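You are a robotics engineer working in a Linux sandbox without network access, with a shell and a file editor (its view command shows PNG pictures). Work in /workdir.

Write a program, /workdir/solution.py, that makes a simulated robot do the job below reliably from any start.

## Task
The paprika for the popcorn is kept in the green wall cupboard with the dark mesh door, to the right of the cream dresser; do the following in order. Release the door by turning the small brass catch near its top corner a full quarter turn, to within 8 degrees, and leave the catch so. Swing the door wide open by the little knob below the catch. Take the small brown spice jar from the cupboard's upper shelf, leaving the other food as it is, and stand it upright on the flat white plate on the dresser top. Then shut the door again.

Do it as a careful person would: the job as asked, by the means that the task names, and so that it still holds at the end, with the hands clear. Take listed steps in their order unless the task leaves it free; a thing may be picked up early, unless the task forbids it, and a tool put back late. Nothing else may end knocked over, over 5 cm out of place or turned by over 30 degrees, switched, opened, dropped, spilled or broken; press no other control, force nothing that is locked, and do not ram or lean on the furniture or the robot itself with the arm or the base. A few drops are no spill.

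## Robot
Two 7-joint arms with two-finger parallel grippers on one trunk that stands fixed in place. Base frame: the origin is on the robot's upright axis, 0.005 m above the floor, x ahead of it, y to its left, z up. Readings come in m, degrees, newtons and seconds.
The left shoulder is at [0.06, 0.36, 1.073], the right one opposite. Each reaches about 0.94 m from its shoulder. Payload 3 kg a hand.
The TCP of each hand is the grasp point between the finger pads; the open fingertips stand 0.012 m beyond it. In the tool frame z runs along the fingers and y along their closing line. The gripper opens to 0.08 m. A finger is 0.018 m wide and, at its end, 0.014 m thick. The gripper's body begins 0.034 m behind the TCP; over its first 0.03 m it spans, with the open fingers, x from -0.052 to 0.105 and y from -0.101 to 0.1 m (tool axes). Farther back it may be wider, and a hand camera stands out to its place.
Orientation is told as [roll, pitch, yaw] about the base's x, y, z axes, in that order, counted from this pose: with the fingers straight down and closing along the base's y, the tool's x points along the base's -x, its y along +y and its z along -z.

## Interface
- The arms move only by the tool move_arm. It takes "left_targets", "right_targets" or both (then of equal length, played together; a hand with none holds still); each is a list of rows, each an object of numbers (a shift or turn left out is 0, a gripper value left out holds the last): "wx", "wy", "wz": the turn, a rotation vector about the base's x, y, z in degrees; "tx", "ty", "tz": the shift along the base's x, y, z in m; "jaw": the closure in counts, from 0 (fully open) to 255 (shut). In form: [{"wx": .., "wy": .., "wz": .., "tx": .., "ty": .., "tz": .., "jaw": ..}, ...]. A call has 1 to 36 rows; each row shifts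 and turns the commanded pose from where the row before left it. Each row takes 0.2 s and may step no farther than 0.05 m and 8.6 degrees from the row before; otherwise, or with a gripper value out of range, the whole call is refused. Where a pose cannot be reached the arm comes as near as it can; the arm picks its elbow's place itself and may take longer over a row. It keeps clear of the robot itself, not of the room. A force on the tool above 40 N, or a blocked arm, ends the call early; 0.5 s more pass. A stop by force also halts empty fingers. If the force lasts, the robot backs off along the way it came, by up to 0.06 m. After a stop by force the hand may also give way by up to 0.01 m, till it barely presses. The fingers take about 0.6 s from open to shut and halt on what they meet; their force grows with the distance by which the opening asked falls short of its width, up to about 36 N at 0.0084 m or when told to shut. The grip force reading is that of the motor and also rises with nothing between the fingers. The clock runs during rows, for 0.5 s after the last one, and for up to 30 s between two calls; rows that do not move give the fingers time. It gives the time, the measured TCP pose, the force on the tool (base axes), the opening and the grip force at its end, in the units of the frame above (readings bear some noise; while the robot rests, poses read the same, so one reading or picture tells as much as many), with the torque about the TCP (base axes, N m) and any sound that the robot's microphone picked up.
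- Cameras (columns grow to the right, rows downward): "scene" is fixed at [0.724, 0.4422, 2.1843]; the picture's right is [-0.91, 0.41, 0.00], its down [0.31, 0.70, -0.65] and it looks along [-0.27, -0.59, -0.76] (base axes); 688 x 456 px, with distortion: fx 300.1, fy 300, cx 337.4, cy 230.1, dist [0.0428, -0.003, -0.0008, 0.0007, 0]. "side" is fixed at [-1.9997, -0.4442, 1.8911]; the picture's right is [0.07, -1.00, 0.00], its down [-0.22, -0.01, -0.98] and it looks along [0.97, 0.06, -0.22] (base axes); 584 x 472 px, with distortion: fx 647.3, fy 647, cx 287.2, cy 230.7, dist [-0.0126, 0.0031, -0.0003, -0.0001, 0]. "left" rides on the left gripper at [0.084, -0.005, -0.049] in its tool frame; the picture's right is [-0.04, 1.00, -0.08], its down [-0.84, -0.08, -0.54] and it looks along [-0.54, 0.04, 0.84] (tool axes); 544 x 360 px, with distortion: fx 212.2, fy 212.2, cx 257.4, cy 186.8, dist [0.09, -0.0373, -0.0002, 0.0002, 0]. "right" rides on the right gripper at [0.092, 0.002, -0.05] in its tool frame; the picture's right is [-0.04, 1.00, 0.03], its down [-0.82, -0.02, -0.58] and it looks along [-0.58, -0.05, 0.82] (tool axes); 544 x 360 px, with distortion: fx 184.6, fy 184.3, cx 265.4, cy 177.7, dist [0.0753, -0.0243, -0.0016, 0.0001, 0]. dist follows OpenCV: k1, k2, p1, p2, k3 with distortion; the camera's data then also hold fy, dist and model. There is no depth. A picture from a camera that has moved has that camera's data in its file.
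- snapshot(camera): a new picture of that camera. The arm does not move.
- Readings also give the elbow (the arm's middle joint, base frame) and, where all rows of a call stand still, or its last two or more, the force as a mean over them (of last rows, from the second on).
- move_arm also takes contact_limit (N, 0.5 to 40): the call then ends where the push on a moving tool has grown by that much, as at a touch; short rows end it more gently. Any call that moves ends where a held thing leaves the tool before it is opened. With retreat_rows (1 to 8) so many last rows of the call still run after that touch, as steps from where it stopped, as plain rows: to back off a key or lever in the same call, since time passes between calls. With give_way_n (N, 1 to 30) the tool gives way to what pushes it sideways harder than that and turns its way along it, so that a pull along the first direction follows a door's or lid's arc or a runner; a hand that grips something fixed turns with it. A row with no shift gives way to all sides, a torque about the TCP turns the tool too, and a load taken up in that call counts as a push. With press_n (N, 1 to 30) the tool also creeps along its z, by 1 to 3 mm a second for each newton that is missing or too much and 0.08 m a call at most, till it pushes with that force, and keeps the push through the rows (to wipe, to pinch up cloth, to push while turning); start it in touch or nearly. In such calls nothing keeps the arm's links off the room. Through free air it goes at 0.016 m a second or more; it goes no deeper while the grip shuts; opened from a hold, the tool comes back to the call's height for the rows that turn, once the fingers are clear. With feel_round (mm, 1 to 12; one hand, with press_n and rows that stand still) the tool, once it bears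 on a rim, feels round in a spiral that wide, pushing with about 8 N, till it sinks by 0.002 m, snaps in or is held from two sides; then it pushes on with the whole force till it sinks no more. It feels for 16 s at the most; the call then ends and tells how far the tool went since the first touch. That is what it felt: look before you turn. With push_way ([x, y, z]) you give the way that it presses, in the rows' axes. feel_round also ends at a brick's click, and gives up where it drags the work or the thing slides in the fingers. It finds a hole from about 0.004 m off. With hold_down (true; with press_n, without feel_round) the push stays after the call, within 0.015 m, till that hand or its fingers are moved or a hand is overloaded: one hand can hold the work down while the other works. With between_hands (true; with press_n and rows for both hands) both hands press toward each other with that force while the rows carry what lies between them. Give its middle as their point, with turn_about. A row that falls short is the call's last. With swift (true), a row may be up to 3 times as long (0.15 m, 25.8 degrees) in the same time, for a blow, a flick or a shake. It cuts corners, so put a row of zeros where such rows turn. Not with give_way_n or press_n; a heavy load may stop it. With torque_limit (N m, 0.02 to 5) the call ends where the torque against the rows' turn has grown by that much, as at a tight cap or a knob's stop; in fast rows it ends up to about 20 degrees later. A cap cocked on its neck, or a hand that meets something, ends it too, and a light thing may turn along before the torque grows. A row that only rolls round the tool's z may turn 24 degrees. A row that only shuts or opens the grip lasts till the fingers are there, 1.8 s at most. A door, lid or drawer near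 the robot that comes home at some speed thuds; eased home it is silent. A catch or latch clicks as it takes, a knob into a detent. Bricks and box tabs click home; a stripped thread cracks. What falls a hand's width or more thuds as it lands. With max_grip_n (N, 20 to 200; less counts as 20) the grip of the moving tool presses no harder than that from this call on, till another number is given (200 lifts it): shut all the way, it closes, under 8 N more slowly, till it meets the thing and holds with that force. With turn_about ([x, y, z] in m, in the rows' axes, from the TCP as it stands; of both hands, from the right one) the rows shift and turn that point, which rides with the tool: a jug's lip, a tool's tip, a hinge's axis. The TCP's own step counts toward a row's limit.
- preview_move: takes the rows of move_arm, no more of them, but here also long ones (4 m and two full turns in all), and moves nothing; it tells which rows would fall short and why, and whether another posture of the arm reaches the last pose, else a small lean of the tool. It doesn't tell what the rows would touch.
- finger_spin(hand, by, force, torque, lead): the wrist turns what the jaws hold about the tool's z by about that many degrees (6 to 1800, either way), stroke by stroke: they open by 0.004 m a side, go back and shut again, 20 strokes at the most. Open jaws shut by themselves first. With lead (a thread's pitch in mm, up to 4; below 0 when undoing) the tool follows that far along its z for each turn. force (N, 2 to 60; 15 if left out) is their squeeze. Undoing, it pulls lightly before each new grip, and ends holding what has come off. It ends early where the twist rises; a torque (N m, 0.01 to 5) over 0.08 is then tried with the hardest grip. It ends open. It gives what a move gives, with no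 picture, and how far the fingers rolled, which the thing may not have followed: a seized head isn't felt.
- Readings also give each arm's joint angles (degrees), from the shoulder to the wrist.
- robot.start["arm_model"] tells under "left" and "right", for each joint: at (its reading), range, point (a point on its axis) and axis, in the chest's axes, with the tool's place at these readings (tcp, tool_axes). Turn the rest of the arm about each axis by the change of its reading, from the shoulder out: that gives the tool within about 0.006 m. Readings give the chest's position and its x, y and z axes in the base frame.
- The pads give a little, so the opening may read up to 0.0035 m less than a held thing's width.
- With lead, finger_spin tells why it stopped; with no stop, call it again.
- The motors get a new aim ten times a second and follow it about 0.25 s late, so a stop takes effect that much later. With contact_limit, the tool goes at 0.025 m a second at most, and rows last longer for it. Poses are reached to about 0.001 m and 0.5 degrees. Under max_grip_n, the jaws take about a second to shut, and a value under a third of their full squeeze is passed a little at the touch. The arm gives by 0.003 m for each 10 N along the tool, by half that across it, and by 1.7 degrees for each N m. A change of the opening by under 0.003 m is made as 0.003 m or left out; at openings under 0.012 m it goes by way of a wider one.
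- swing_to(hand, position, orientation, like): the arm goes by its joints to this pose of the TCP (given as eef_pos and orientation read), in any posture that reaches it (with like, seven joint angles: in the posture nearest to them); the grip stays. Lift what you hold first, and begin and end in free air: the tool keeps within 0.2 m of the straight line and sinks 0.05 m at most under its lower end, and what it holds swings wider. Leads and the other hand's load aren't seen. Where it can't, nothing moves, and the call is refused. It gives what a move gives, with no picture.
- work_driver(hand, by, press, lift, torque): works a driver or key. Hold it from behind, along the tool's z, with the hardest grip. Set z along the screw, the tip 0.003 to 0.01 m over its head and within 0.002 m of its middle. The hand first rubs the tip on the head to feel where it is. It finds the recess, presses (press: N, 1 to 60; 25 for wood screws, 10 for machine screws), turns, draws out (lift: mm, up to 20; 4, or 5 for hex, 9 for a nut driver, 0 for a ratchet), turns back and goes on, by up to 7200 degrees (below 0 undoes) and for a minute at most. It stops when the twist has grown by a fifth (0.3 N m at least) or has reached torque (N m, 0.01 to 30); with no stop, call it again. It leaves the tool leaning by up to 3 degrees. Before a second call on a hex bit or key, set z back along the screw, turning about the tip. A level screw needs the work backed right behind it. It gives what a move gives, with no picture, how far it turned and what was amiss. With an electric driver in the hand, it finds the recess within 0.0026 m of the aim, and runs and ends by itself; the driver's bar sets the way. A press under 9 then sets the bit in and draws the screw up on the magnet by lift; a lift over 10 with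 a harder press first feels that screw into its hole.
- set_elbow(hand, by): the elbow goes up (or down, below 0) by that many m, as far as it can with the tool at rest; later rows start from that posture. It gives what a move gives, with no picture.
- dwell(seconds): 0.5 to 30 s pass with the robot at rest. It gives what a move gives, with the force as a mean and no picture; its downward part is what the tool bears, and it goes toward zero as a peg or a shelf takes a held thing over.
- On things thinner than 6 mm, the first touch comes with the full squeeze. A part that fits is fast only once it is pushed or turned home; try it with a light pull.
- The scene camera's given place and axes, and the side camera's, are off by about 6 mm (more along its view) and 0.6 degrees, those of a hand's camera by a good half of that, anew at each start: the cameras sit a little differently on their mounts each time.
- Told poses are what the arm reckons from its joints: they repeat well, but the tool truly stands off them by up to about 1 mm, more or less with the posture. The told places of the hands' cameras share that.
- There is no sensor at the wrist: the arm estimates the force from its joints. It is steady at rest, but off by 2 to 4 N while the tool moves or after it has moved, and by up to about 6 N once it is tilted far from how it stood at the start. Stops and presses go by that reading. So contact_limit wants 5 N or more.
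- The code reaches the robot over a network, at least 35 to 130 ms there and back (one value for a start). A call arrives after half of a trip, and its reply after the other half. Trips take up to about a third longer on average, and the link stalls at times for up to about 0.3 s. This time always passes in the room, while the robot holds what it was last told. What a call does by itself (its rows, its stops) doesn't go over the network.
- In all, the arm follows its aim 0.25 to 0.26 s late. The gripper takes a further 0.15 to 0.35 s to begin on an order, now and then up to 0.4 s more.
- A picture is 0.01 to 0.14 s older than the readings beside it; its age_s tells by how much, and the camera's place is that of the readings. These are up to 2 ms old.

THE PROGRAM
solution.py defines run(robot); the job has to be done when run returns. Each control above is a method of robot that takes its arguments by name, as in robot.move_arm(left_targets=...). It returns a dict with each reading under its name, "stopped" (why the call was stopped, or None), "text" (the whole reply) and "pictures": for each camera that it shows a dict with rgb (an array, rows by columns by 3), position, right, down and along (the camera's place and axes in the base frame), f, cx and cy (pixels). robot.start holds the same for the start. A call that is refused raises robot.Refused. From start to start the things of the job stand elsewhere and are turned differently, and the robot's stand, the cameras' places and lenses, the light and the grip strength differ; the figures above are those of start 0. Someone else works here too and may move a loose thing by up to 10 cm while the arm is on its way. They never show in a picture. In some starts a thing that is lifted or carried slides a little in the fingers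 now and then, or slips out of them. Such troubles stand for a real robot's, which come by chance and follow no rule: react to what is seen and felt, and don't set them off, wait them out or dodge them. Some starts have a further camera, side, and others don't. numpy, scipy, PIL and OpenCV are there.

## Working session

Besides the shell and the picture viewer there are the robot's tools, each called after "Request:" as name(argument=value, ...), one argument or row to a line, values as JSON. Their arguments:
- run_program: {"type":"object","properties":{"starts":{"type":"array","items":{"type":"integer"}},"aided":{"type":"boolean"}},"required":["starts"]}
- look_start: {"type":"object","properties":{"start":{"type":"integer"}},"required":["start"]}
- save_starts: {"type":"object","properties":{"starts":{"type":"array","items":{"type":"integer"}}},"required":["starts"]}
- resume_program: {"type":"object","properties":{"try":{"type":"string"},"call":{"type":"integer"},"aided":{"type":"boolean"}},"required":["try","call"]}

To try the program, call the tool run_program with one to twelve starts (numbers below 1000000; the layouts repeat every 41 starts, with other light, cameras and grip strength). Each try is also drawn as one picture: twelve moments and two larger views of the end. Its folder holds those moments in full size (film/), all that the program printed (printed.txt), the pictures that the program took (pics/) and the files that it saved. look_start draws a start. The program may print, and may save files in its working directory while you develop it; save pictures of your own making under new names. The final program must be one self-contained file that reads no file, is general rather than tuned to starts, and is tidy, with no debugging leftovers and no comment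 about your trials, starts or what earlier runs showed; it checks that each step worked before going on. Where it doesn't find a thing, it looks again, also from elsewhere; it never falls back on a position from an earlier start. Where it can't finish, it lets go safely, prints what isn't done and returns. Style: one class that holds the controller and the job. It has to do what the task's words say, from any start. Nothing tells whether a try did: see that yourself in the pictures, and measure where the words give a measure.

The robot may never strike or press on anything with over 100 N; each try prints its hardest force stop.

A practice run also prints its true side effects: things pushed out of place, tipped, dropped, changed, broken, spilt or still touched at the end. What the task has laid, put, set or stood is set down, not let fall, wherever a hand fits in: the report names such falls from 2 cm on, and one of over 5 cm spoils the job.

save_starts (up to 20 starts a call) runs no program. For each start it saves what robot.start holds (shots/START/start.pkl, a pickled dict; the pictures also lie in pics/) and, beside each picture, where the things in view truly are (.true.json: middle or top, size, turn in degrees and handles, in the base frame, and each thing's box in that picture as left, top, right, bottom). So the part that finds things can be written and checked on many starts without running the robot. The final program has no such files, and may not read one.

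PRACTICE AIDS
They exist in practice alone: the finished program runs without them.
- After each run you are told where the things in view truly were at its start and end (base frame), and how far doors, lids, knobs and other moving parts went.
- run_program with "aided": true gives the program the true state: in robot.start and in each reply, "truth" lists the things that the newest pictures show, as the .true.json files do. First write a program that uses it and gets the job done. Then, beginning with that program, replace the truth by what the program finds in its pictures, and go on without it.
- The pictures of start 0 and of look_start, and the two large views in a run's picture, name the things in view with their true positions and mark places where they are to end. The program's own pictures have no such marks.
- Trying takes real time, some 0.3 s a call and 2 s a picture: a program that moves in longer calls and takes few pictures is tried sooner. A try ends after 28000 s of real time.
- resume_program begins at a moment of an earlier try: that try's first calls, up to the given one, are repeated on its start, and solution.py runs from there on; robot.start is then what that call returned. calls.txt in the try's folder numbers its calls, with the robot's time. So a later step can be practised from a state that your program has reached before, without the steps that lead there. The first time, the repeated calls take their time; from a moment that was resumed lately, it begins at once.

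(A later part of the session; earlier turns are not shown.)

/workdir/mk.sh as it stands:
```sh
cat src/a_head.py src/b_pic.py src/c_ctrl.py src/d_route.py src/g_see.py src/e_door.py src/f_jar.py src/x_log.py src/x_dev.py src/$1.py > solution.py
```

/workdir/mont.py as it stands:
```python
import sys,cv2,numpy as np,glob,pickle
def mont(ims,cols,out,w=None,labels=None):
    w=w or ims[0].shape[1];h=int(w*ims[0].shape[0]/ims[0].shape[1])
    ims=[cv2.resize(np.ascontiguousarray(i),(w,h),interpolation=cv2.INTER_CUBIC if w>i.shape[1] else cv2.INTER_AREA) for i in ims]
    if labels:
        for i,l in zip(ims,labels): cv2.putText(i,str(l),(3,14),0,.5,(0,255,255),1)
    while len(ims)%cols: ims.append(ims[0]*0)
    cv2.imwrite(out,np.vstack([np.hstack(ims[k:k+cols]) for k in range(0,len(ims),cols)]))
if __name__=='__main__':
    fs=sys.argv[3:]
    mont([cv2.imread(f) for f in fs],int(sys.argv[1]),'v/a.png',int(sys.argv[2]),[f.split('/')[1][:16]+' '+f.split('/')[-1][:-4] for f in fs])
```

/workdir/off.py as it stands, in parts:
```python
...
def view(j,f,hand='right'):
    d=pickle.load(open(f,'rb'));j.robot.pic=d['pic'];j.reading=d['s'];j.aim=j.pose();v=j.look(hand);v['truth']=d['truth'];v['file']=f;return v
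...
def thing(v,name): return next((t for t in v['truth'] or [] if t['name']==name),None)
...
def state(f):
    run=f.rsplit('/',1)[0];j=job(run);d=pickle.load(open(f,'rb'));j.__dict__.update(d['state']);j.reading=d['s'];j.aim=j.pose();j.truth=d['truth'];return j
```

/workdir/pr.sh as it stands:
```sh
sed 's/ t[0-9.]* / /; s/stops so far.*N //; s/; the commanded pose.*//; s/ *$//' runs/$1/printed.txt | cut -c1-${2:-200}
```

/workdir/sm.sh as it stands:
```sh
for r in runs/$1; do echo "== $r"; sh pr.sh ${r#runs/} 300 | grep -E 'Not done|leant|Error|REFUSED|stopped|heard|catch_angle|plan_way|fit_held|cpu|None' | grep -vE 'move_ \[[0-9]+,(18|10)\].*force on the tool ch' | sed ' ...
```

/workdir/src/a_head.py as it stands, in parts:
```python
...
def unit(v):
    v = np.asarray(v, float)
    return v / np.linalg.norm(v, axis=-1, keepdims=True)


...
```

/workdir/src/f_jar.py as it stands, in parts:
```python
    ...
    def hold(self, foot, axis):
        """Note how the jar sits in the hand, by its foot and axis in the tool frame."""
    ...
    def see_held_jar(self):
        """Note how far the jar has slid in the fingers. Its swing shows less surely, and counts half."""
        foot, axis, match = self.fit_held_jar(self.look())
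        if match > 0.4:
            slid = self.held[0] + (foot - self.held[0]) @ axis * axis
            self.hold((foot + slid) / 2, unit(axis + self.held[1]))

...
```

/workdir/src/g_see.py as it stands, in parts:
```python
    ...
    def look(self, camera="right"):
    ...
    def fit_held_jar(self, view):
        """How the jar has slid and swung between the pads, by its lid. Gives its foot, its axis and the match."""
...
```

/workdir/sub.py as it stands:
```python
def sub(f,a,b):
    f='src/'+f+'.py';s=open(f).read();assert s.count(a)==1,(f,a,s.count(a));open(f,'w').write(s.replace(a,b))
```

Request:
run_program(
  starts=[130,131,134,137],
  aided=true,
)

```text
start 130: the program ran to its end; ended at 442 s after 163 calls; force stops 0; side effects: none; picture: runs/031_start130/film.png
truly, at the start (base frame, m): meat safe catch middle [0.728, -0.688, 1.506], turned to -0.0 degrees (shut 0.0, open 90.0); meat safe door middle [0.536, -0.728, 1.425], turned to 0.0 degrees (shut 0.0, open 105.0); spice jar middle [0.466, -0.933, 1.471], turned 157.0 degrees; enamel plate middle [0.663, 0.188, 0.876], turned 6.0 degrees; sandwich press lid middle [0.011, -0.765, 0.949], turned to -0.0 degrees (shut 0.0, open 100.0); grater crank middle [0.645, 0.568, 0.953], turned to 0.0 degrees (shut 0.0, open 360.0); mould drawer middle [0.942, 0.165, 1.322], slid to 0.0 (shut 0.0, open 0.122); enamel mug middle [0.913, 0.133, 1.446], turned -134.0 degrees; left shutter middle [0.047, -0.887, 1.656], turned to 154.4 degrees (shut 0.0, open 170.0); lard pot middle [0.893, 0.639, 1.443], turned -84.0 degrees
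truly, at the end (base frame, m): meat safe catch middle [0.743, -0.686, 1.521], turned to 90.0 degrees (shut 0.0, open 90.0); meat safe door middle [0.536, -0.728, 1.425], turned to -0.0 degrees (shut 0.0, open 105.0); spice jar middle [0.658, 0.186, 0.907], turned -111.0 degrees; enamel plate middle [0.663, 0.188, 0.876], turned 6.0 degrees; dry salami middle [0.631, -0.78, 1.455], turned -170.0 degrees; dry salami middle [0.615, -0.881, 1.455], turned -160.0 degrees; ham sandwich middle [0.661, -0.832, 1.239]; grater crank middle [0.645, 0.568, 0.953], turned to 0.0 degrees (shut 0.0, open 360.0); mould drawer middle [0.942, 0.165, 1.322], slid to 0.0 (shut 0.0, open 0.122); napkin ring drawer middle [0.998, -0.397, 1.322], slid to 0.0 (shut 0.0, open 0.122); tea ball drawer middle [1.01, -0.509, 1.322], slid to 0.0 (shut 0.0, open 0.122); enamel mug middle [0.913, 0.133, 1.446], turned -134.0 degrees; lard pot middle [0.893, 0.639, 1.443], turned -84.0 degrees; egg cup drawer middle [0.987, -0.284, 1.322], slid to 0.0 (shut 0.0, open 0.122)
truly, parts that move: meat safe catch turns from 0 (shut) to 90 (open) degrees: -0 at the start, -0 to 90 on the way, 90 at the end; meat safe door turns from 0 (shut) to 105 (open) degrees: 0 at the start, 0 to 105 on the way, -0 at the end; sandwich press lid turns from 0 (shut) to 100 (open) degrees: -0 at the start, -0 to -0 on the way, -0 at the end; grater crank turns from 0 (shut) to 360 (open) degrees: 0 at the start, 0 to 0 on the way, 0 at the end; mould drawer slides from 0 (shut) to 122 (open) mm: 0 at the start, 0 to 0 on the way, 0 at the end; left shutter turns from 0 (shut) to 170 (open) degrees: 154.4 at the start, 154.4 to 154.4 on the way, 154.4 at the end; napkin ring drawer slides from 0 (shut) to 122 (open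) mm: 0 at the start, 0 to 0 on the way, 0 at the end; tea ball drawer slides from 0 (shut) to 122 (open) mm: 0 at the start, 0 to 0 on the way, 0 at the end

start 131: the program ran to its end; ended at 345 s after 130 calls; force stops 0; side effects: none; picture: runs/031_start131/film.png
truly, at the start (base frame, m): meat safe catch middle [0.723, -0.709, 1.509], turned to -0.0 degrees (shut 0.0, open 90.0); meat safe door middle [0.529, -0.74, 1.429], turned to 0.0 degrees (shut 0.0, open 105.0); spice jar middle [0.42, -0.846, 1.477], turned 78.0 degrees; enamel plate middle [0.684, 0.118, 0.879], turned -88.0 degrees; sandwich press lid middle [0.002, -0.753, 0.952], turned to -0.0 degrees (shut 0.0, open 100.0); grater crank middle [0.698, 0.55, 0.957], turned to 0.0 degrees (shut 0.0, open 360.0); cheese wheel middle [0.487, -0.939, 1.264], turned -175.0 degrees; left shutter middle [0.043, -0.892, 1.659], turned to 159.1 degrees (shut 0.0, open 170.0)
truly, at the end (base frame, m): meat safe catch middle [0.738, -0.708, 1.525], turned to 90.0 degrees (shut 0.0, open 90.0); meat safe door middle [0.529, -0.74, 1.429], turned to -0.0 degrees (shut 0.0, open 105.0); spice jar middle [0.704, 0.106, 0.913], turned -164.0 degrees; enamel plate middle [0.684, 0.118, 0.879], turned -88.0 degrees; dry salami middle [0.599, -0.804, 1.458], turned -147.0 degrees; dry salami middle [0.57, -0.911, 1.458], turned -143.0 degrees; ham sandwich middle [0.649, -0.85, 1.242]; grater crank middle [0.698, 0.55, 0.957], turned to 0.0 degrees (shut 0.0, open 360.0); napkin ring drawer middle [1.006, -0.431, 1.325], slid to 0.0 (shut 0.0, open 0.122); tea ball drawer middle [1.012, -0.543, 1.325], slid to 0.0 (shut 0.0, open 0.122)
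truly, parts that move: meat safe catch turns from 0 (shut) to 90 (open) degrees: -0 at the start, -0 to 90 on the way, 90 at the end; meat safe door turns from 0 (shut) to 105 (open) degrees: 0 at the start, 0 to 105 on the way, -0 at the end; sandwich press lid turns from 0 (shut) to 100 (open) degrees: -0 at the start, -0 to -0 on the way, -0 at the end; grater crank turns from 0 (shut) to 360 (open) degrees: 0 at the start, 0 to 0 on the way, 0 at the end; left shutter turns from 0 (shut) to 170 (open) degrees: 159.1 at the start, 159.1 to 159.1 on the way, 159.1 at the end; tea ball drawer slides from 0 (shut) to 122 (open) mm: 0 at the start, 0 to 0 on the way, 0 at the end; napkin ring drawer slides from 0 (shut) to 122 (open) mm: 0 at the start, 0 to 0 on the way, 0 at the end; calendar weekday dial turns from 0 (shut) to 270 (open) degrees: 238.2 at the start, 238.2 to 238.2 on the way, 238.2 at the end

start 134: the program ran to its end; ended at 397 s after 157 calls; force stops 0; side effects: none; picture: runs/031_start134/film.png
truly, at the start (base frame, m): meat safe catch middle [0.714, -0.732, 1.507], turned to -0.0 degrees (shut 0.0, open 90.0); meat safe door middle [0.52, -0.769, 1.426], turned to 0.0 degrees (shut 0.0, open 105.0); spice jar middle [0.475, -0.821, 1.476], turned 1.0 degrees; enamel plate middle [0.663, 0.145, 0.877], turned 5.0 degrees; cheese wheel middle [0.435, -0.874, 1.261], turned 168.0 degrees; grater crank middle [0.652, 0.526, 0.954], turned to 0.0 degrees (shut 0.0, open 360.0); sandwich press lid middle [-0.005, -0.797, 0.95], turned to -0.0 degrees (shut 0.0, open 100.0); lard pot middle [0.902, 0.592, 1.444], turned -85.0 degrees; lard pot lid middle [0.902, 0.592, 1.46], turned -85.0 degrees; sunflower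 oil bottle middle [0.932, 0.469, 1.563], turned -85.0 degrees; mould drawer middle [0.942, 0.117, 1.323], slid to 0.0 (shut 0.0, open 0.122)
truly, at the end (base frame, m): meat safe catch middle [0.729, -0.731, 1.522], turned to 90.0 degrees (shut 0.0, open 90.0); meat safe door middle [0.52, -0.769, 1.426], turned to -0.0 degrees (shut 0.0, open 105.0); spice jar middle [0.66, 0.14, 0.912], turned 51.0 degrees; enamel plate middle [0.663, 0.145, 0.877], turned 5.0 degrees; dry salami middle [0.637, -0.848, 1.456], turned -160.0 degrees; grater crank middle [0.652, 0.526, 0.954], turned to 0.0 degrees (shut 0.0, open 360.0); dry salami middle [0.659, -0.937, 1.456], turned 179.0 degrees; ham sandwich middle [0.644, -0.875, 1.24]; cheese wheel middle [0.435, -0.874, 1.261], turned 168.0 degrees; lard pot middle [0.902, 0.592, 1.444], turned -85.0 degrees; lard pot lid middle [0.902, 0.592, 1.46], turned -85.0 degrees; napkin ring drawer middle [0.989, -0.445, 1.323], slid to 0.0 (shut 0.0, open 0.122); tea ball drawer middle [0.998, -0.558, 1.323], slid to 0.0 (shut 0.0, open 0.122); sunflower oil bottle middle [0.932, 0.469, 1.563], turned -85.0 degrees; mould drawer middle [0.942, 0.117, 1.323], slid to 0.0 (shut 0.0, open 0.122)
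truly, parts that move: meat safe catch turns from 0 (shut) to 90 (open) degrees: -0 at the start, -0 to 90 on the way, 90 at the end; meat safe door turns from 0 (shut) to 105 (open) degrees: 0 at the start, 0 to 105 on the way, -0 at the end; grater crank turns from 0 (shut) to 360 (open) degrees: 0 at the start, 0 to 0 on the way, 0 at the end; sandwich press lid turns from 0 (shut) to 100 (open) degrees: -0 at the start, -0 to -0 on the way, -0 at the end; mould drawer slides from 0 (shut) to 122 (open) mm: 0 at the start, 0 to 0 on the way, 0 at the end; napkin ring drawer slides from 0 (shut) to 122 (open) mm: 0 at the start, 0 to 0 on the way, 0 at the end; tea ball drawer slides from 0 (shut) to 122 (open) mm: 0 at the start, 0 to 0 on the way, 0 at the end; egg cup drawer slides from 0 (shut) to 122 (open) mm: 0 at the start, 0 to 0 on the way, 0 at the end

start 137: the program ran to its end; ended at 396 s after 146 calls; force stops 0; side effects: none; picture: runs/031_start137/film.png
truly, at the start (base frame, m): meat safe catch middle [0.586, -0.813, 1.506], turned to -0.0 degrees (shut 0.0, open 90.0); meat safe door middle [0.389, -0.821, 1.425], turned to 0.0 degrees (shut 0.0, open 105.0); spice jar middle [0.303, -0.871, 1.474], turned -154.0 degrees; enamel plate middle [0.665, 0.062, 0.876], turned -4.0 degrees; cheese wheel middle [0.345, -0.91, 1.256], turned -150.0 degrees; grater crank middle [0.709, 0.44, 0.953], turned to 0.0 degrees (shut 0.0, open 360.0); lard pot middle [0.966, 0.469, 1.443], turned -94.0 degrees; dry salami middle [0.482, -0.901, 1.455], turned 148.0 degrees; lard pot lid middle [0.966, 0.469, 1.459], turned -94.0 degrees
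truly, at the end (base frame, m): meat safe catch middle [0.601, -0.814, 1.521], turned to 90.0 degrees (shut 0.0, open 90.0); meat safe door middle [0.389, -0.821, 1.425], turned to -0.0 degrees (shut 0.0, open 105.0); spice jar middle [0.666, 0.065, 0.91], turned -39.0 degrees; enamel plate middle [0.665, 0.062, 0.876], turned -4.0 degrees; dry salami middle [0.482, -0.901, 1.455], turned 148.0 degrees; grater crank middle [0.709, 0.44, 0.953], turned to 0.0 degrees (shut 0.0, open 360.0); dry salami middle [0.476, -0.99, 1.455], turned 163.0 degrees; cheese wheel middle [0.345, -0.91, 1.256], turned -150.0 degrees; ham sandwich middle [0.496, -0.944, 1.239]; napkin ring drawer middle [0.9, -0.569, 1.322], slid to 0.0 (shut 0.0, open 0.122); tea ball drawer middle [0.893, -0.682, 1.322], slid to 0.0 (shut 0.0, open 0.122); lard pot middle [0.966, 0.469, 1.443], turned -94.0 degrees; lard pot lid middle [0.966, 0.469, 1.459], turned -94.0 degrees
truly, parts that move: meat safe catch turns from 0 (shut) to 90 (open) degrees: -0 at the start, -0 to 90 on the way, 90 at the end; meat safe door turns from 0 (shut) to 105 (open) degrees: 0 at the start, 0 to 105 on the way, -0 at the end; grater crank turns from 0 (shut) to 360 (open) degrees: 0 at the start, 0 to 0 on the way, 0 at the end; dial scale pan slides from 0 (shut) to 30 (open) mm: 0 at the start, 0 to 0 on the way, 0 at the end; tea ball drawer slides from 0 (shut) to 122 (open) mm: 0 at the start, 0 to 0 on the way, 0 at the end; napkin ring drawer slides from 0 (shut) to 122 (open) mm: 0 at the start, 0 to 0 on the way, 0 at the end; calendar weekday dial turns from 0 (shut) to 270 (open) degrees: 27.1 at the start, 27.1 to 27.1 on the way, 27.1 at the end; left shutter turns from 0 (shut) to 170 (open) degrees: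 149.5 at the start, 149.5 to 149.5 on the way, 149.5 at the end
```

```bash
cd /workdir && sh sm.sh '031_*'; grep -E 'spot_plate|fit_held|true jar' runs/031_start131/printed.txt | cut -c1-200
```

```text
== runs/031_start130
ca [-3. 0.94];ca [89. 0.9];pw 0.0099 [ 0.9018 -0.1 -0.4203];pw 0.0098 [ 0.9017 -0.1 -0.4206];pw 0.0115 [ 0.8527 -0.3 -0.4276];pw 0.0115 [ 0.8534 -0.3 -0.4263];fit_held_jar 0.58 foot [-0.0064 0.0022 -0.0022] swing 3; 123 move_ [36,5] F[0.1,0.3,0.8] g0.0405 [90.0, 105.0] stopped in row 35 force;ca [89. 0.85];cpu 54.256848305;
== runs/031_start131
ca [-2. 0.96];ca [91. 0.92];pw 0.0183 [ 0.9433 -0.02 -0.3315];pw 0.0185 [ 0.9424 -0.02 -0.3338];pw 0.0182 [ 0.942 -0.02 -0.3349];pw 0.0185 [ 0.9427 -0.02 -0.333 ];fit_held_jar 0.41 foot [-0.0009 -0.0064 0.0318] swing 25; 90 move_ [36,5] F[1.4,-0.4,-0.2] g0.0384 [90.0, 105.0] stopped in row 35 force;ca [86. 0.87];cpu 40.702386409;
== runs/031_start134
ca [-1. 0.94];ca [88. 0.92];pw 0.0291 [ 0.9685 -0.0035 -0.2489];pw 0.0292 [ 0.9674 -0.006 -0.2532];pw 0.0149 [ 0.8412 -0.1 -0.5313];pw 0.0150 [ 0.8408 -0.1 -0.532 ];pw 0.0157 [ 0.8487 -0.1 -0.5193];pw 0.0157 [ 0.8447 -0.1 -0.5258];fit_held_jar 0.55 foot [-0.0157 -0.01 0.0041] swing 10; 114 move_ [9,5] F[0.6,-0.9,-0.8] g0.0426 [90.0, 105.0] stopped in row 4 force;ca [91. 0.87];cpu 45.273933281;
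== runs/031_start137
ca [-1. 0.94];ca [92. 0.9];pw 0.0286 [ 0.9242 -0.0199 -0.3814];pw 0.0286 [ 0.9217 -0.02 -0.3874];pw 0.0287 [ 0.9231 -0.02 -0.384 ];pw 0.0286 [ 0.9227 -0.02 -0.385 ];fit_held_jar 0.54 foot [-0.0046 0.0004 -0.0068] swing 6; 100 move_ [36,5] F[-0.8,-1.5,0.7] g0.0424 [90.0, 105.0] stopped in row 35 force;ca [91. 0.86];cpu 50.236196385;
true jar [ 0.0818 -0.1095  0.2675] [ 0.0503 -0.0629  0.1545] 0
true jar [ 0.0818 -0.1095  0.2675] [ 0.0046 -0.0291  0.0777] 0
true jar [ 0.0818 -0.1095  0.2675] [ 0.0014 -0.0196  0.0578] 0
spot_plate 0.75 [0.6897 0.1159 0.8711]
spot_plate 0.79 [0.6887 0.1165 0.8761]
true jar [ 0.3982  0.8401 -0.2245] [-0.0292 -0.0003  0.0067] 3
fit_held_jar 0.41 foot [-0.0009 -0.0064  0.0318] swing 25
spot_plate 0.80 [0.6875 0.1143 0.8756]
spot_plate 0.82 [0.6894 0.1168 0.8739]
```

View /workdir/runs/031_start131/film.png

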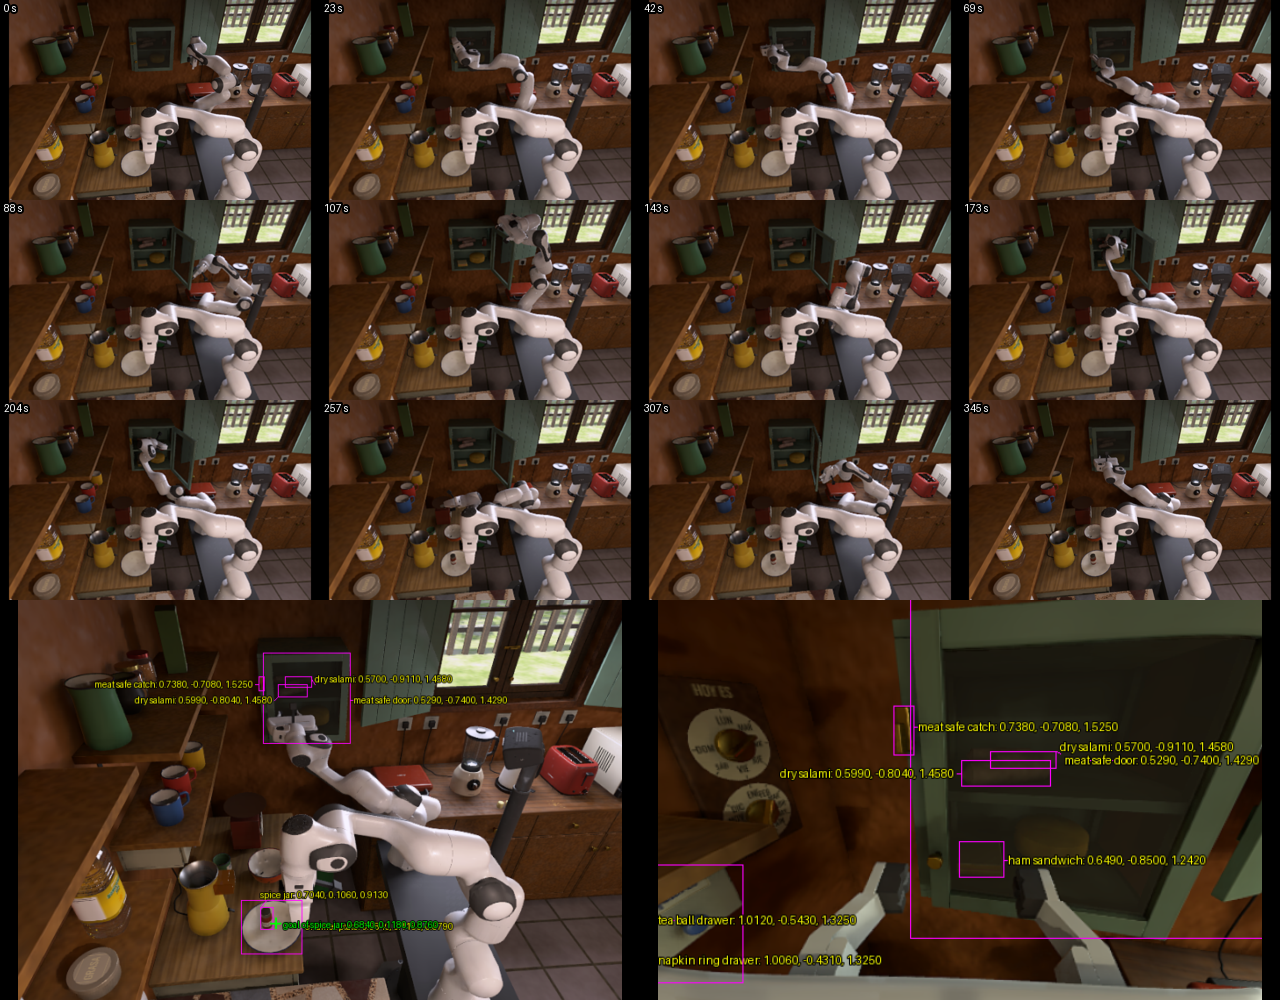

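```bash
cd /workdir && cat off.py sn.py; ls runs/*/snap*H.pkl | wc -l; python sn.py 2 544 'runs/031*/snap*H.pkl'
```

```text
import solution as M, numpy as np, pickle, glob, time, sys, re
from solution import *
from dev import cup
class Replay:
    def __init__(s,i): s.start=pickle.load(open(f'shots/{i%41}/start.pkl','rb'))
    def snapshot(s,camera): return dict(pictures={camera:s.pic})
def job(run):
    i=int(run.split('start')[1].strip('/'));j=M.PaprikaJob(Replay(i));j.true=cup(i%41);j.run_=run;return j
def files(j,tags): return sorted(glob.glob(f'{j.run_}/snap*[{tags}].pkl'))
def view(j,f,hand='right'):
    d=pickle.load(open(f,'rb'));j.robot.pic=d['pic'];j.reading=d['s'];j.aim=j.pose();v=j.look(hand);v['truth']=d['truth'];v['file']=f;return v
def locate(j,fs):
    vs=[view(j,f) for f in fs];p,sc=j.spot_door(vs[0]);j.hinge,j.axes,j.mount=p[:3],turn('z',p[3]),np.zeros(6);j.sc=sc
    j.fit_cupboard(vs[:1]);return j.fit_cupboard(vs)
def err(j):
    h,C=j.true;return np.r_[(j.hinge-h)@C*1000,(j.to_base(CATCH)-h-C@CATCH)@C*1000].round(1)
import os
def ready(run):
    j=job(run);f=run+'/cal.npy'
    if not os.path.exists(f):
        locate(j,files(j,'V')+files(j,'A')[:2]+files(j,'C'));np.save(f,np.r_[j.hinge,j.axes.ravel(),j.mount])
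    x=np.load(f);j.hinge,j.axes,j.mount=x[:3],x[3:12].reshape(3,3),x[12:];return j
def thing(v,name): return next((t for t in v['truth'] or [] if t['name']==name),None)
def gam(v,sc=1): return cv2.resize((255*(v['rgb'][:,:,::-1]/255.)**.65).astype(np.uint8),None,fx=sc,fy=sc,interpolation=cv2.INTER_CUBIC)
def state(f):
    run=f.rsplit('/',1)[0];j=job(run);d=pickle.load(open(f,'rb'));j.__dict__.update(d['state']);j.reading=d['s'];j.aim=j.pose();j.truth=d['truth'];return j
import sys,pickle,glob,numpy as np,cv2
from mont import mont
cols,w=int(sys.argv[1]),int(sys.argv[2]);fs=sum([sorted(glob.glob('runs/'+a)) for a in sys.argv[3:]],[])
mont([(255*(pickle.load(open(f,'rb'))['pic']['rgb'][:,:,::-1]/255.)**.7).astype(np.uint8) for f in fs],cols,'v/a.png',w,[f[5:-4].replace('start','').replace('snap','') for f in fs])
56Traceback (most recent call last):
  File "/workdir/sn.py", line 4, in <module>
    mont([(255*(pickle.load(open(f,'rb'))['pic']['rgb'][:,:,::-1]/255.)**.7).astype(np.uint8) for f in fs],cols,'v/a.png',w,[f[5:-4].replace('start','').replace('snap','') for f in fs])
    ~~~~^^^^^^^^^^^^^^^^^^^^^^^^^^^^^^^^^^^^^^^^^^^^^^^^^^^^^^^^^^^^^^^^^^^^^^^^^^^^^^^^^^^^^^^^^^^^^^^^^^^^^^^^^^^^^^^^^^^^^^^^^^^^^^^^^^^^^^^^^^^^^^^^^^^^^^^^^^^^^^^^^^^^^^^^^^^^^^^^^
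  File "/workdir/mont.py", line 3, in mont
    w=w or ims[0].shape[1];h=int(w*ims[0].shape[0]/ims[0].shape[1])
                                   ~~~^^^
IndexError: list index out of range
```

```bash
cd /workdir && grep -l 'fit_held_jar' q*.py p*.py st*.py | xargs ls -t | head -3; ls -t q*.py | head -8
```

```text
p6.py
p9.py
p8.py
q24.py
q23.py
q22.py
q21.py
q20.py
q19.py
q18.py
q17.py
```

```bash
cd /workdir && python sn.py 2 544 '031*/snap*H.pkl'; cat p9.py; grep -A1 -h 'true jar' runs/0[23]*/printed.txt | grep -B1 fit_held | grep -v '^--' | cut -c1-120 | paste - - | sed 's/true jar \[[^]]*\]//'
```

```text
from off import *
from mont import mont
ims=[]
for run in sorted(glob.glob('runs/'+sys.argv[1])):
    j=ready(run);H=files(j,'H')
    if len(H)<2: continue
    v=view(j,H[0]);t=thing(v,'spice jar');j.jar_size=t['size'][0]/2,t['size'][2];P,R,_=v['hand'];j.held=(t['centre']-P-UP*j.jar_size[1]/2)@R,R[2]
    v=view(j,H[1]);foot,ax,s=j.fit_held_jar(v);P,R,_=v['hand'];sc=5;im=gam(v,sc)
    for o in jar_outlines(v,(P+R@foot)[None],R@ax,j.jar_size[0]):
        for p in project(v,o[0,0])[0]: cv2.circle(im,tuple(((p+.5)*sc).astype(int).tolist()),3,(0,255,0),-1)
    u,w=(project(v,(P+R@(foot+ax*.06))[None])[0][0]+.5)*sc;r=int(sc*v['f']*.45);ims.append(cv2.getRectSubPix(im,(2*r,2*r),(float(u),float(w))))
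mont(ims,5,'v/a.png',330)
 [-0.0116 -0.      0.0112] 1	fit_held_jar 0.63 foot [-0.0046 -0.0005  0.0041] swing 2
 [-0.0064 -0.0003  0.0101] 1	fit_held_jar 0.62 foot [-0.0035 -0.0015 -0.0054] swing 5
 [-0.0089  0.0013  0.008 ] 4	fit_held_jar 0.62 foot [-0.0056 -0.0068 -0.0036] swing 3
 [-0.0078  0.0016  0.012 ] 8	fit_held_jar 0.53 foot [-0.0071 -0.0079  0.0004] swing 3
 [-0.0311 -0.0007  0.0058] 1	fit_held_jar 0.60 foot [-0.0102 -0.0047  0.0341] swing 25
 [-0.0201 -0.001   0.0117] 0	fit_held_jar 0.66 foot [-0.0014 -0.0063 -0.006 ] swing 8
 [-0.0168  0.0001  0.0096] 2	fit_held_jar 0.69 foot [-0.0077 -0.0004 -0.0044] swing 6
 [-0.0082 -0.0003  0.001 ] 2	fit_held_jar 0.62 foot [-0.0042 -0.0021 -0.0017] swing 2
 [-0.0139 -0.0005  0.0128] 13	fit_held_jar 0.55 foot [-0.0093 -0.0211  0.0052] swing 11
 [-0.0083  0.0005  0.0095] 6	fit_held_jar 0.62 foot [-0.0119 -0.011   0.0066] swing 9
 [-0.011  -0.0004  0.0111] 1	fit_held_jar 0.59 foot [-0.0042 -0.0014 -0.0028] swing 4
 [-0.0104 -0.0003  0.0092] 11	fit_held_jar 0.61 foot [-0.0092 -0.0103  0.007 ] swing 13
 [-0.0188 -0.0014  0.0084] 0	fit_held_jar 0.67 foot [-0.0023 -0.0063 -0.0078] swing 9
 [-0.0131  0.0005  0.0036] 2	fit_held_jar 0.59 foot [-0.0039  0.      0.0041] swing 2
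 [-0.0096  0.0003  0.0088] 0	fit_held_jar 0.64 foot [-0.0039 -0.0023 -0.0006] swing 4
 [-0.0228  0.0004  0.0168] 12	fit_held_jar 0.59 foot [-0.0054  0.0055  0.0139] swing 10
 [-0.0266  0.0002  0.0185] 8	fit_held_jar 0.52 foot [-0.0065  0.0079  0.0165] swing 12
 [-0.009   0.0009  0.0051] 8	fit_held_jar 0.54 foot [ 0.0023  0.0113 -0.0014] swing 14
 [-0.0165  0.0004  0.0173] 8	fit_held_jar 0.67 foot [-0.0126 -0.0026 -0.0055] swing 14
 [-0.0226 -0.0004  0.0098] 2	fit_held_jar 0.51 foot [-0.0147 -0.0071 -0.0069] swing 11
 [-0.0099 -0.0003  0.0081] 0	fit_held_jar 0.65 foot [-0.0035  0.001  -0.0016] swing 3
 [-0.0064 -0.0004  0.0073] 1	fit_held_jar 0.66 foot [-0.0007 -0.0005  0.0001] swing 1
 [-0.0089  0.0015  0.0095] 1	fit_held_jar 0.58 foot [-0.0064  0.0022 -0.0022] swing 3
 [-0.0292 -0.0003  0.0067] 3	fit_held_jar 0.41 foot [-0.0009 -0.0064  0.0318] swing 25
 [-0.0199 -0.0007  0.0174] 5	fit_held_jar 0.55 foot [-0.0157 -0.01    0.0041] swing 10
 [-0.0094 -0.0001  0.0068] 0	fit_held_jar 0.54 foot [-0.0046  0.0004 -0.0068] swing 6
```

View /workdir/v/a.png

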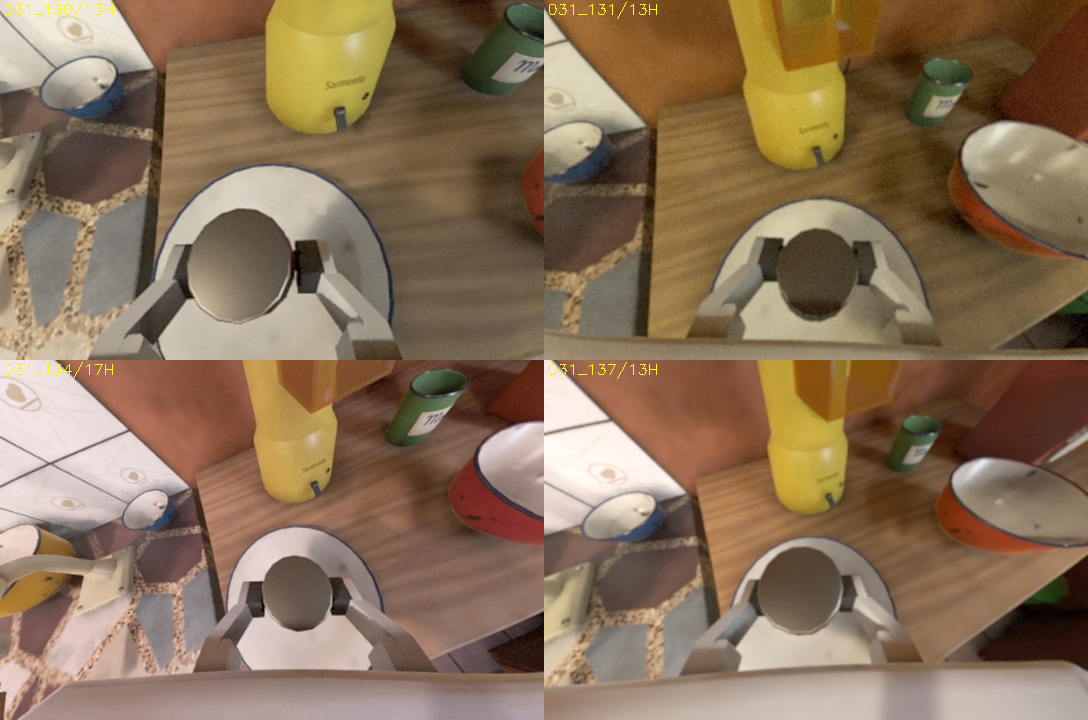

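```bash
cd /workdir && export OMP_NUM_THREADS=1 OPENBLAS_NUM_THREADS=1 && cat > q25.py <<'E'
from off import *
for f in sorted(glob.glob('runs/0[23]*/snap*H.pkl')):
    try: j=state(f)
    except Exception as e: continue
    if j.held is None: continue
    v=view(j,f);t=thing(v,'spice jar')
    if t is None: continue
    P,R,_=v['hand'];c=(np.array(t['centre'])-P)@R;h=j.jar_size[1]
    before=j.held[0]+j.held[1]*h/2;ax0=j.held[1]
    j.see_held_jar();after=j.held[0]+j.held[1]*h/2
    print(f[5:20],'tilt',t.get('tilt'),'turned %.0f'%np.degrees(np.arccos(min(1,ax0@j.held[1]))),((before-c)*1000).round(),((after-c)*1000).round(),'lid %.0f'%(1000*(h+j.held[0]@j.held[1])))
E
python q25.py > o1.txt
python - <<'E'
from sub import sub
sub('f_jar','''        """Note how far the jar has slid in the fingers. Its swing shows less surely, and counts half."""
        foot, axis, match = self.fit_held_jar(self.look())
        if match > 0.4:
            slid = self.held[0] + (foot - self.held[0]) @ axis * axis
            self.hold((foot + slid) / 2, unit(axis + self.held[1]))
''','''        """Note how far the jar has slid in the fingers. Its swing counts by how far the lid stands above them."""
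        (old_foot, old_axis), (foot, axis, match) = self.held, self.fit_held_jar(self.look())
        if match > 0.35:
            slid = old_foot + (foot @ axis - old_foot @ old_axis) * old_axis
            trust = np.clip(30 * (self.jar_size[1] + foot @ axis - 0.012), 0, 0.5)
            self.hold(slid + trust * (foot - slid), unit(old_axis + trust * (axis - old_axis)))
''')
E
sh mk.sh x_t6; python q25.py > o2.txt; paste o1.txt <(cut -c24- o2.txt)
```

```text
023_start17/sna tilt 1 turned 1 [ 1. -0. -2.] [-5. -0.  0.] lid 21	turned 0 [ 1. -0. -2.] [-5. -0. -0.] lid 21
023_start18/sna tilt 1 turned 2 [-1.  0. -1.] [-3. -0.  0.] lid 29	turned 2 [-1.  0. -1.] [-3.  0.  0.] lid 29
023_start6/snap tilt 4 turned 2 [4. 9. 0.] [ 1.  6. -0.] lid 26	turned 1 [4. 9. 0.] [ 1.  7. -0.] lid 26
023_start60/sna tilt 8 turned 1 [ 1. 10. -2.] [-4.  7. -0.] lid 21	turned 1 [ 1. 10. -2.] [-3.  9. -1.] lid 21
025_start1/snap tilt 1 turned 12 [24.  2. -3.] [ 4. -0. 16.] lid 8	turned 0 [24.  2. -3.] [-1.  2.  4.] lid 8
025_start51/sna tilt 0 turned 4 [ 1. -1. -0.] [ 0. -2. -1.] lid 18	turned 1 [ 1. -1. -0.] [ 1. -1. -1.] lid 18
026_start0/snap tilt 2 turned 3 [ 5. -0. -2.] [-2. -0. -1.] lid 20	turned 1 [ 5. -0. -2.] [-1. -0. -1.] lid 21
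026_start1/snap tilt 2 turned 1 [1. 1. 2.] [-2.  1.  2.] lid 31	turned 1 [1. 1. 2.] [-2.  1.  2.] lid 31
026_start19/sna tilt 13 turned 6 [ 4. 16. -2.] [-4.  9.  3.] lid 14	 turned 1 [ 4. 16. -2.] [-2. 17.  0.] lid 15
026_start2/snap tilt 6 turned 4 [11.  4. -5.] [-2.  1.  1.] lid 27	turned 4 [11.  4. -5.] [-1.  2.  1.] lid 27
026_start4/snap tilt 1 turned 2 [ 2.  0. -0.] [-1.  0. -0.] lid 22	turned 1 [ 2.  0. -0.] [-0.  0.  0.] lid 22
027_start89/sna tilt 11 turned 7 [ 6.  2. -2.] [-3.  1.  4.] lid 20	 turned 3 [ 6.  2. -2.] [-2.  3.  3.] lid 21
027_start92/sna tilt 0 turned 4 [-1. -1. -0.] [-1. -2.  0.] lid 19	turned 2 [-1. -1. -0.] [-1. -1.  0.] lid 19
027_start94/sna tilt 2 turned 1 [ 1. -1.  1.] [-4. -1.  4.] lid 18	turned 0 [ 1. -1.  1.] [-4. -1.  3.] lid 18
027_start97/sna tilt 0 turned 2 [-0.  0. -0.] [-4. -0.  1.] lid 22	turned 1 [-0.  0. -0.] [-3. -0.  1.] lid 22
029_start19/sna tilt 12 turned 5 [ 8.  4. -7.] [-1.  8. -0.] lid 7	 turned 0 [ 8.  4. -7.] [-3.  7. -3.] lid 7
030_start101/sn tilt 8 turned 6 [10.  2. -8.] [-1.  6.  1.] lid 3	turned 0 [10.  2. -8.] [-4.  4. -3.] lid 3
030_start129/sn tilt 8 turned 7 [-1.  0.  2.] [-1.  2.  2.] lid 26	turned 6 [-1.  0.  2.] [-0.  1.  2.] lid 27
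030_start87/sna tilt 8 turned 7 [ 7. -0. -6.] [-2. -1. -3.] lid 19	turned 3 [ 7. -0. -6.] [ 0. -0. -3.] lid 20
030_start90/sna tilt 2 turned 6 [10.  1. -5.] [-3. -1. -4.] lid 13	turned 0 [10.  1. -5.] [-2.  1. -0.] lid 13
030_start97/sna tilt 0 turned 1 [-0.  1.  0.] [-3.  1.  1.] lid 23	turned 1 [-0.  1.  0.] [-3.  1.  1.] lid 23
030_start99/sna tilt 1 turned 0 [0. 1. 0.] [-0.  1.  1.] lid 30	turned 0 [0. 1. 0.] [-0.  1.  1.] lid 30
031_start130/sn tilt 1 turned 2 [ 4. -1. -2.] [-2.  0. -1.] lid 24	turned 1 [ 4. -1. -2.] [-2.  0. -0.] lid 24
031_start131/sn tilt 3 turned 13 [16.  1. -2.] [ 4. -1. 15.] lid 7	turned 0 [16.  1. -2.] [-1.  1.  4.] lid 8
031_start134/sn tilt 5 turned 6 [11.  2. -6.] [-4.  0. -1.] lid 12	turned 0 [11.  2. -6.] [-1.  3.  2.] lid 13
031_start137/sn tilt 0 turned 3 [ 0.  0. -0.] [-3.  0. -1.] lid 27	turned 3 [ 0.  0. -0.] [-2.  0. -1.] lid 27
```

```bash
cd /workdir && cat lay.py q7.py; for f in q20 q21 q22 q23 q24; do echo "## $f"; cat $f.py | head -30; done
```

```text
from off import *
import json,os
np.set_printoptions(precision=3,suppress=True,linewidth=200)
def shelf(i):
    h,C=cup(i);T=sum([json.load(open(f))['things'] for f in glob.glob(f'shots/{i}/pics/*.true.json')],[])
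    for f in glob.glob(f'runs/01[4578]_start{i}/snap0*[SV].pkl'): T+=pickle.load(open(f,'rb'))['truth'] or []
    jar=next(t for t in T if t['name']=='spice jar');S={}
    for t in T:
        if t['name']=='dry salami': S[tuple(np.round(t['centre'],2))]=t
    yaw=np.degrees(np.arctan2(C[1,0],C[0,0]));taken=np.zeros(SHELF_GRID.shape[:2],bool)
    for t in S.values():
        c=((t['centre']-h)@C)[:2];a=np.radians(t['yaw']-yaw);u=np.array([np.cos(a),np.sin(a)]);d=SHELF_GRID-c;L=max(t['size'])/2-.015
        taken|=np.linalg.norm(d-np.clip(d@u,-L,L)[...,None]*u,axis=2)<.005
    r=jar['size'][0]/2
    return np.r_[((jar['centre']-h)@C)[:2],r,3.7*r],ndimage.distance_transform_edt(~taken)*SHELF_CELL,len(S)
if not os.path.exists('lay.pkl'): pickle.dump([shelf(i) for i in range(20)],open('lay.pkl','wb'))
LAY=pickle.load(open('lay.pkl','rb'))
def setup(i,k=None):
    j=job(f'start{i}');j.hinge,j.axes=j.true;j.door=105;j.jar,j.food,_=LAY[i if k is None else k];return j
if __name__=='__main__':
    for i in range(20): j=setup(i);print(i,j.jar,LAY[i][2],j.to_cupboard(SHOULDER),np.linalg.norm(j.to_cupboard(SHOULDER)[:2]-j.jar[:2]).round(3))
from lay import *
for i in map(int,sys.argv[1:]):
    j=setup(i);t=time.time()
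    try: w=j.plan_way_in()
    except RuntimeError: print(i,'none',round(time.time()-t));continue
    R=j.axes.T@tool_poses(w[-1])[1][0];m=np.degrees(np.minimum(w-j.low,j.high-w))
    P,r=j.bulk(w);dd=(box_distance(j.to_cupboard(P)@turn('z',j.door),DOOR_BOX)-r).min()
    print(i,len(w),f'clr {j.clearance(w).min():.4f} door {dd:.3f} lim {m.min():.0f} lift {np.abs(self_motion(w)[1]).min():.3f}',np.degrees(w[-1]).round(),'z',R[:,2].round(2),'roll',R[2,1].round(2),round(time.time()-t))
## q20
from lay import *
C=[(10,.06,-.225),(7,.058,-.169),(6,.056,-.21),(18,.05,-.18),(13,.055,-.174),(9,.15,-.244),(3,.153,-.25),(19,.041,-.117)]
B0=M.CASE_BOXES.copy();B1=np.vstack([B0[:5],[[[0,-.32,.213],[.42,-.021,.228]],[[0,-.32,-.002],[.42,-.02,.09]]],B0[6:]])
for i,x,y in C[int(sys.argv[1])::2]:
  for M.CASE_BOXES in(B0,B1):
    j=setup(i);j.jar=np.r_[x,y,j.jar[2:]];G=[max(j.plan_grasp(*s[:4],None)[:4],key=lambda q:j.clearance(q)[0]) for s in GRASPS[2:]]
    print(i,x,y,np.array([j.clearance(q)[0] for q in G])*1000,np.degrees(G[1]).round())
  q=G[1];d=j.distances(q)[0];P,r=j.bulk(q);P=j.to_cupboard(P[0]);fr=np.r_[j.ball_frame,[8]*60];B=np.vstack([j.balls,np.zeros((60,4))])
  for k in np.argsort(d)[:8]:
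    if d[k]<d.min()+.005: print('      ',f'{d[k]:.4f}',*(('f',fr[k],B[k],P[k]) if k<len(P) else (['self','q1','q2','q3','q4','q5','q6','q7','stretch','up'][k-len(P)],)))
## q21
from lay import *
import inspect,textwrap
rng=np.random.default_rng(2);cases=[]
while len(cases)<60:
    i,k=rng.integers(20,size=2);p=rng.uniform([.04,-.25],[.16,-.13])
    if LAY[k][1][int(p[0]/.005),int(-p[1]/.005)]>.05: cases.append((int(i),int(k),p))
B0=M.CASE_BOXES.copy();B1=np.vstack([B0[:5],[[[0,-.32,.213],[.42,-.021,.228]],[[0,-.32,-.002],[.42,-.02,.09]],[[0,-.32,0],[.42,-.07,.22]]],B0[6:]])
src=textwrap.dedent(inspect.getsource(M.PaprikaJob.plan_grasp))
src=src.replace('yaw, pitch = self.rng.uniform([-70, -10], [50, 45], (600, 2)).T','yaw,pitch,ro=self.rng.uniform([-70,-20,-askew*57],[50,45,askew*57],(2500,3)).T').replace('[0, 0, 1])\n','[0, 0, 1])@turn("z",ro)\n').replace('< 10:','< 40:').replace('> 0.6]','> 0.4]')
ns={};exec(src,M.__dict__,ns);big=ns['plan_grasp'];small=M.PaprikaJob.plan_grasp
S=[(B1,small,s) for s in[(.3,.005,.005,.66),(.3,.008,.007,.85),(.3,.014,.005,.72),(.4,.014,.005,.72),(.5,.014,.004,.72),(.5,.014,.004,.6),(.6,.014,.004,.72)]]
if len(sys.argv)>1:
    out=[]
    for i,k,p in cases[int(sys.argv[1])::2]:
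        j=setup(i,k);j.jar=np.r_[p,j.jar[2:]];o=[*p]
        for M.CASE_BOXES,f,s in S: o.append(max([j.clearance(q)[0] for q in f(j,*s,None)[:4]]+[-.05]))
        out.append(o)
    np.save(f'/tmp/r{sys.argv[1]}',out)
else:
    a=np.vstack([np.load(f'/tmp/r{k}.npy') for k in(0,1)]);near=np.abs(a[:,3])<.012
    for s,c in zip(S,a[:,2:].T): print(len(s[0]),s[1] is big,s[2],[int((c>t).sum()) for t in(0,.002,.004,.006)],c[near].mean().round(4))
## q22
from off import *
np.set_printoptions(precision=1,suppress=True,linewidth=200)
for r in sorted(glob.glob('runs/02[3567]*')+glob.glob('runs/030*')):
    f=sorted(glob.glob(r+'/snap*A.pkl'))
    if not f: continue
    j=state(f[0]);k=state(f[-1]);d=pickle.load(open(f[0],'rb'));print(r,err(j),err(k),k.mount*1000,round(d['pic']['f']))
j=state('runs/030_start130/snap04A.pkl');out=[]
for f in files(j,'VCA')[:6]:
    v=view(j,f);im=gam(v,1.6)
    for a,b,_ in (*DOOR_EDGES,POST_EDGE,*MESH_EDGES):
        px,seen=project(v,j.to_base(np.linspace(a,b,25)))
        for p in px[seen]: cv2.circle(im,((p+.5)*1.6-.5).round().astype(int).tolist(),1,(0,0,255),-1)
    px,seen=project(v,j.to_base(KNOB+.013*turn('y',np.arange(0,360,30))[:,:,0]))
    for p in px[seen]: cv2.circle(im,((p+.5)*1.6-.5).round().astype(int).tolist(),1,(255,0,0),-1)
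    out.append(im)
cv2.imwrite('v/a.png',np.vstack([np.hstack(out[k:k+2]) for k in(0,2,4)]))
## q23
from off import *
np.set_printoptions(precision=3,suppress=True,linewidth=200)
j=job('start19');rows=[]
for r in sorted(glob.glob('runs/0[123]*/log.pkl')):
    for n,k,a in pickle.load(open(r,'rb')):
        j.reading=a;q=j.joints();P,rad=j.bulk(q);P=P[0];fr=np.r_[j.ball_frame,[7]*10];m=fr>=4
        d=j.distances(q)[0];col=np.linalg.norm(P[m]-np.c_[np.tile(SHOULDER[:2],(m.sum(),1)),np.clip(P[m,2],.74,1.07)],axis=1)-rad[m]
        rows.append((col.min(),d[len(P)],(box_distance(P[m],ROBOT_BOXES)-rad[m]).min(),r[5:-8],a['right_eef_pos'],np.round(a['right_joint angles']).tolist(),(a['stopped'] or '')[:60]))
for key in(0,1):
    for x in sorted(rows,key=lambda x:x[key])[:7]: print(np.array(x[:3]),*x[3:])
    print()
for x in rows:
    if 'block' in x[-1]: print(np.array(x[:3]),*x[3:])
## q24
from off import *
np.set_printoptions(precision=1,suppress=True,linewidth=200)
for r in sorted(glob.glob('runs/02[3567]*')+glob.glob('runs/030*'))[int(sys.argv[1])::2]:
    f=sorted(glob.glob(r+'/snap*A.pkl'));j=state(f[0]);j.door_views=[view(j,x) for x in files(j,'VC') if x<f[0]]
    sh=j.fit_cupboard(j.door_views+[view(j,f[0])]);t=time.time();a=[j.door_angle(view(j,x)) for x in f[:4]]
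    print(r[5:],f'{sh:.2f}',err(j),*[f'{x:.1f}/{m:.2f}' for x,m in a],round((time.time()-t)/4,1))
```

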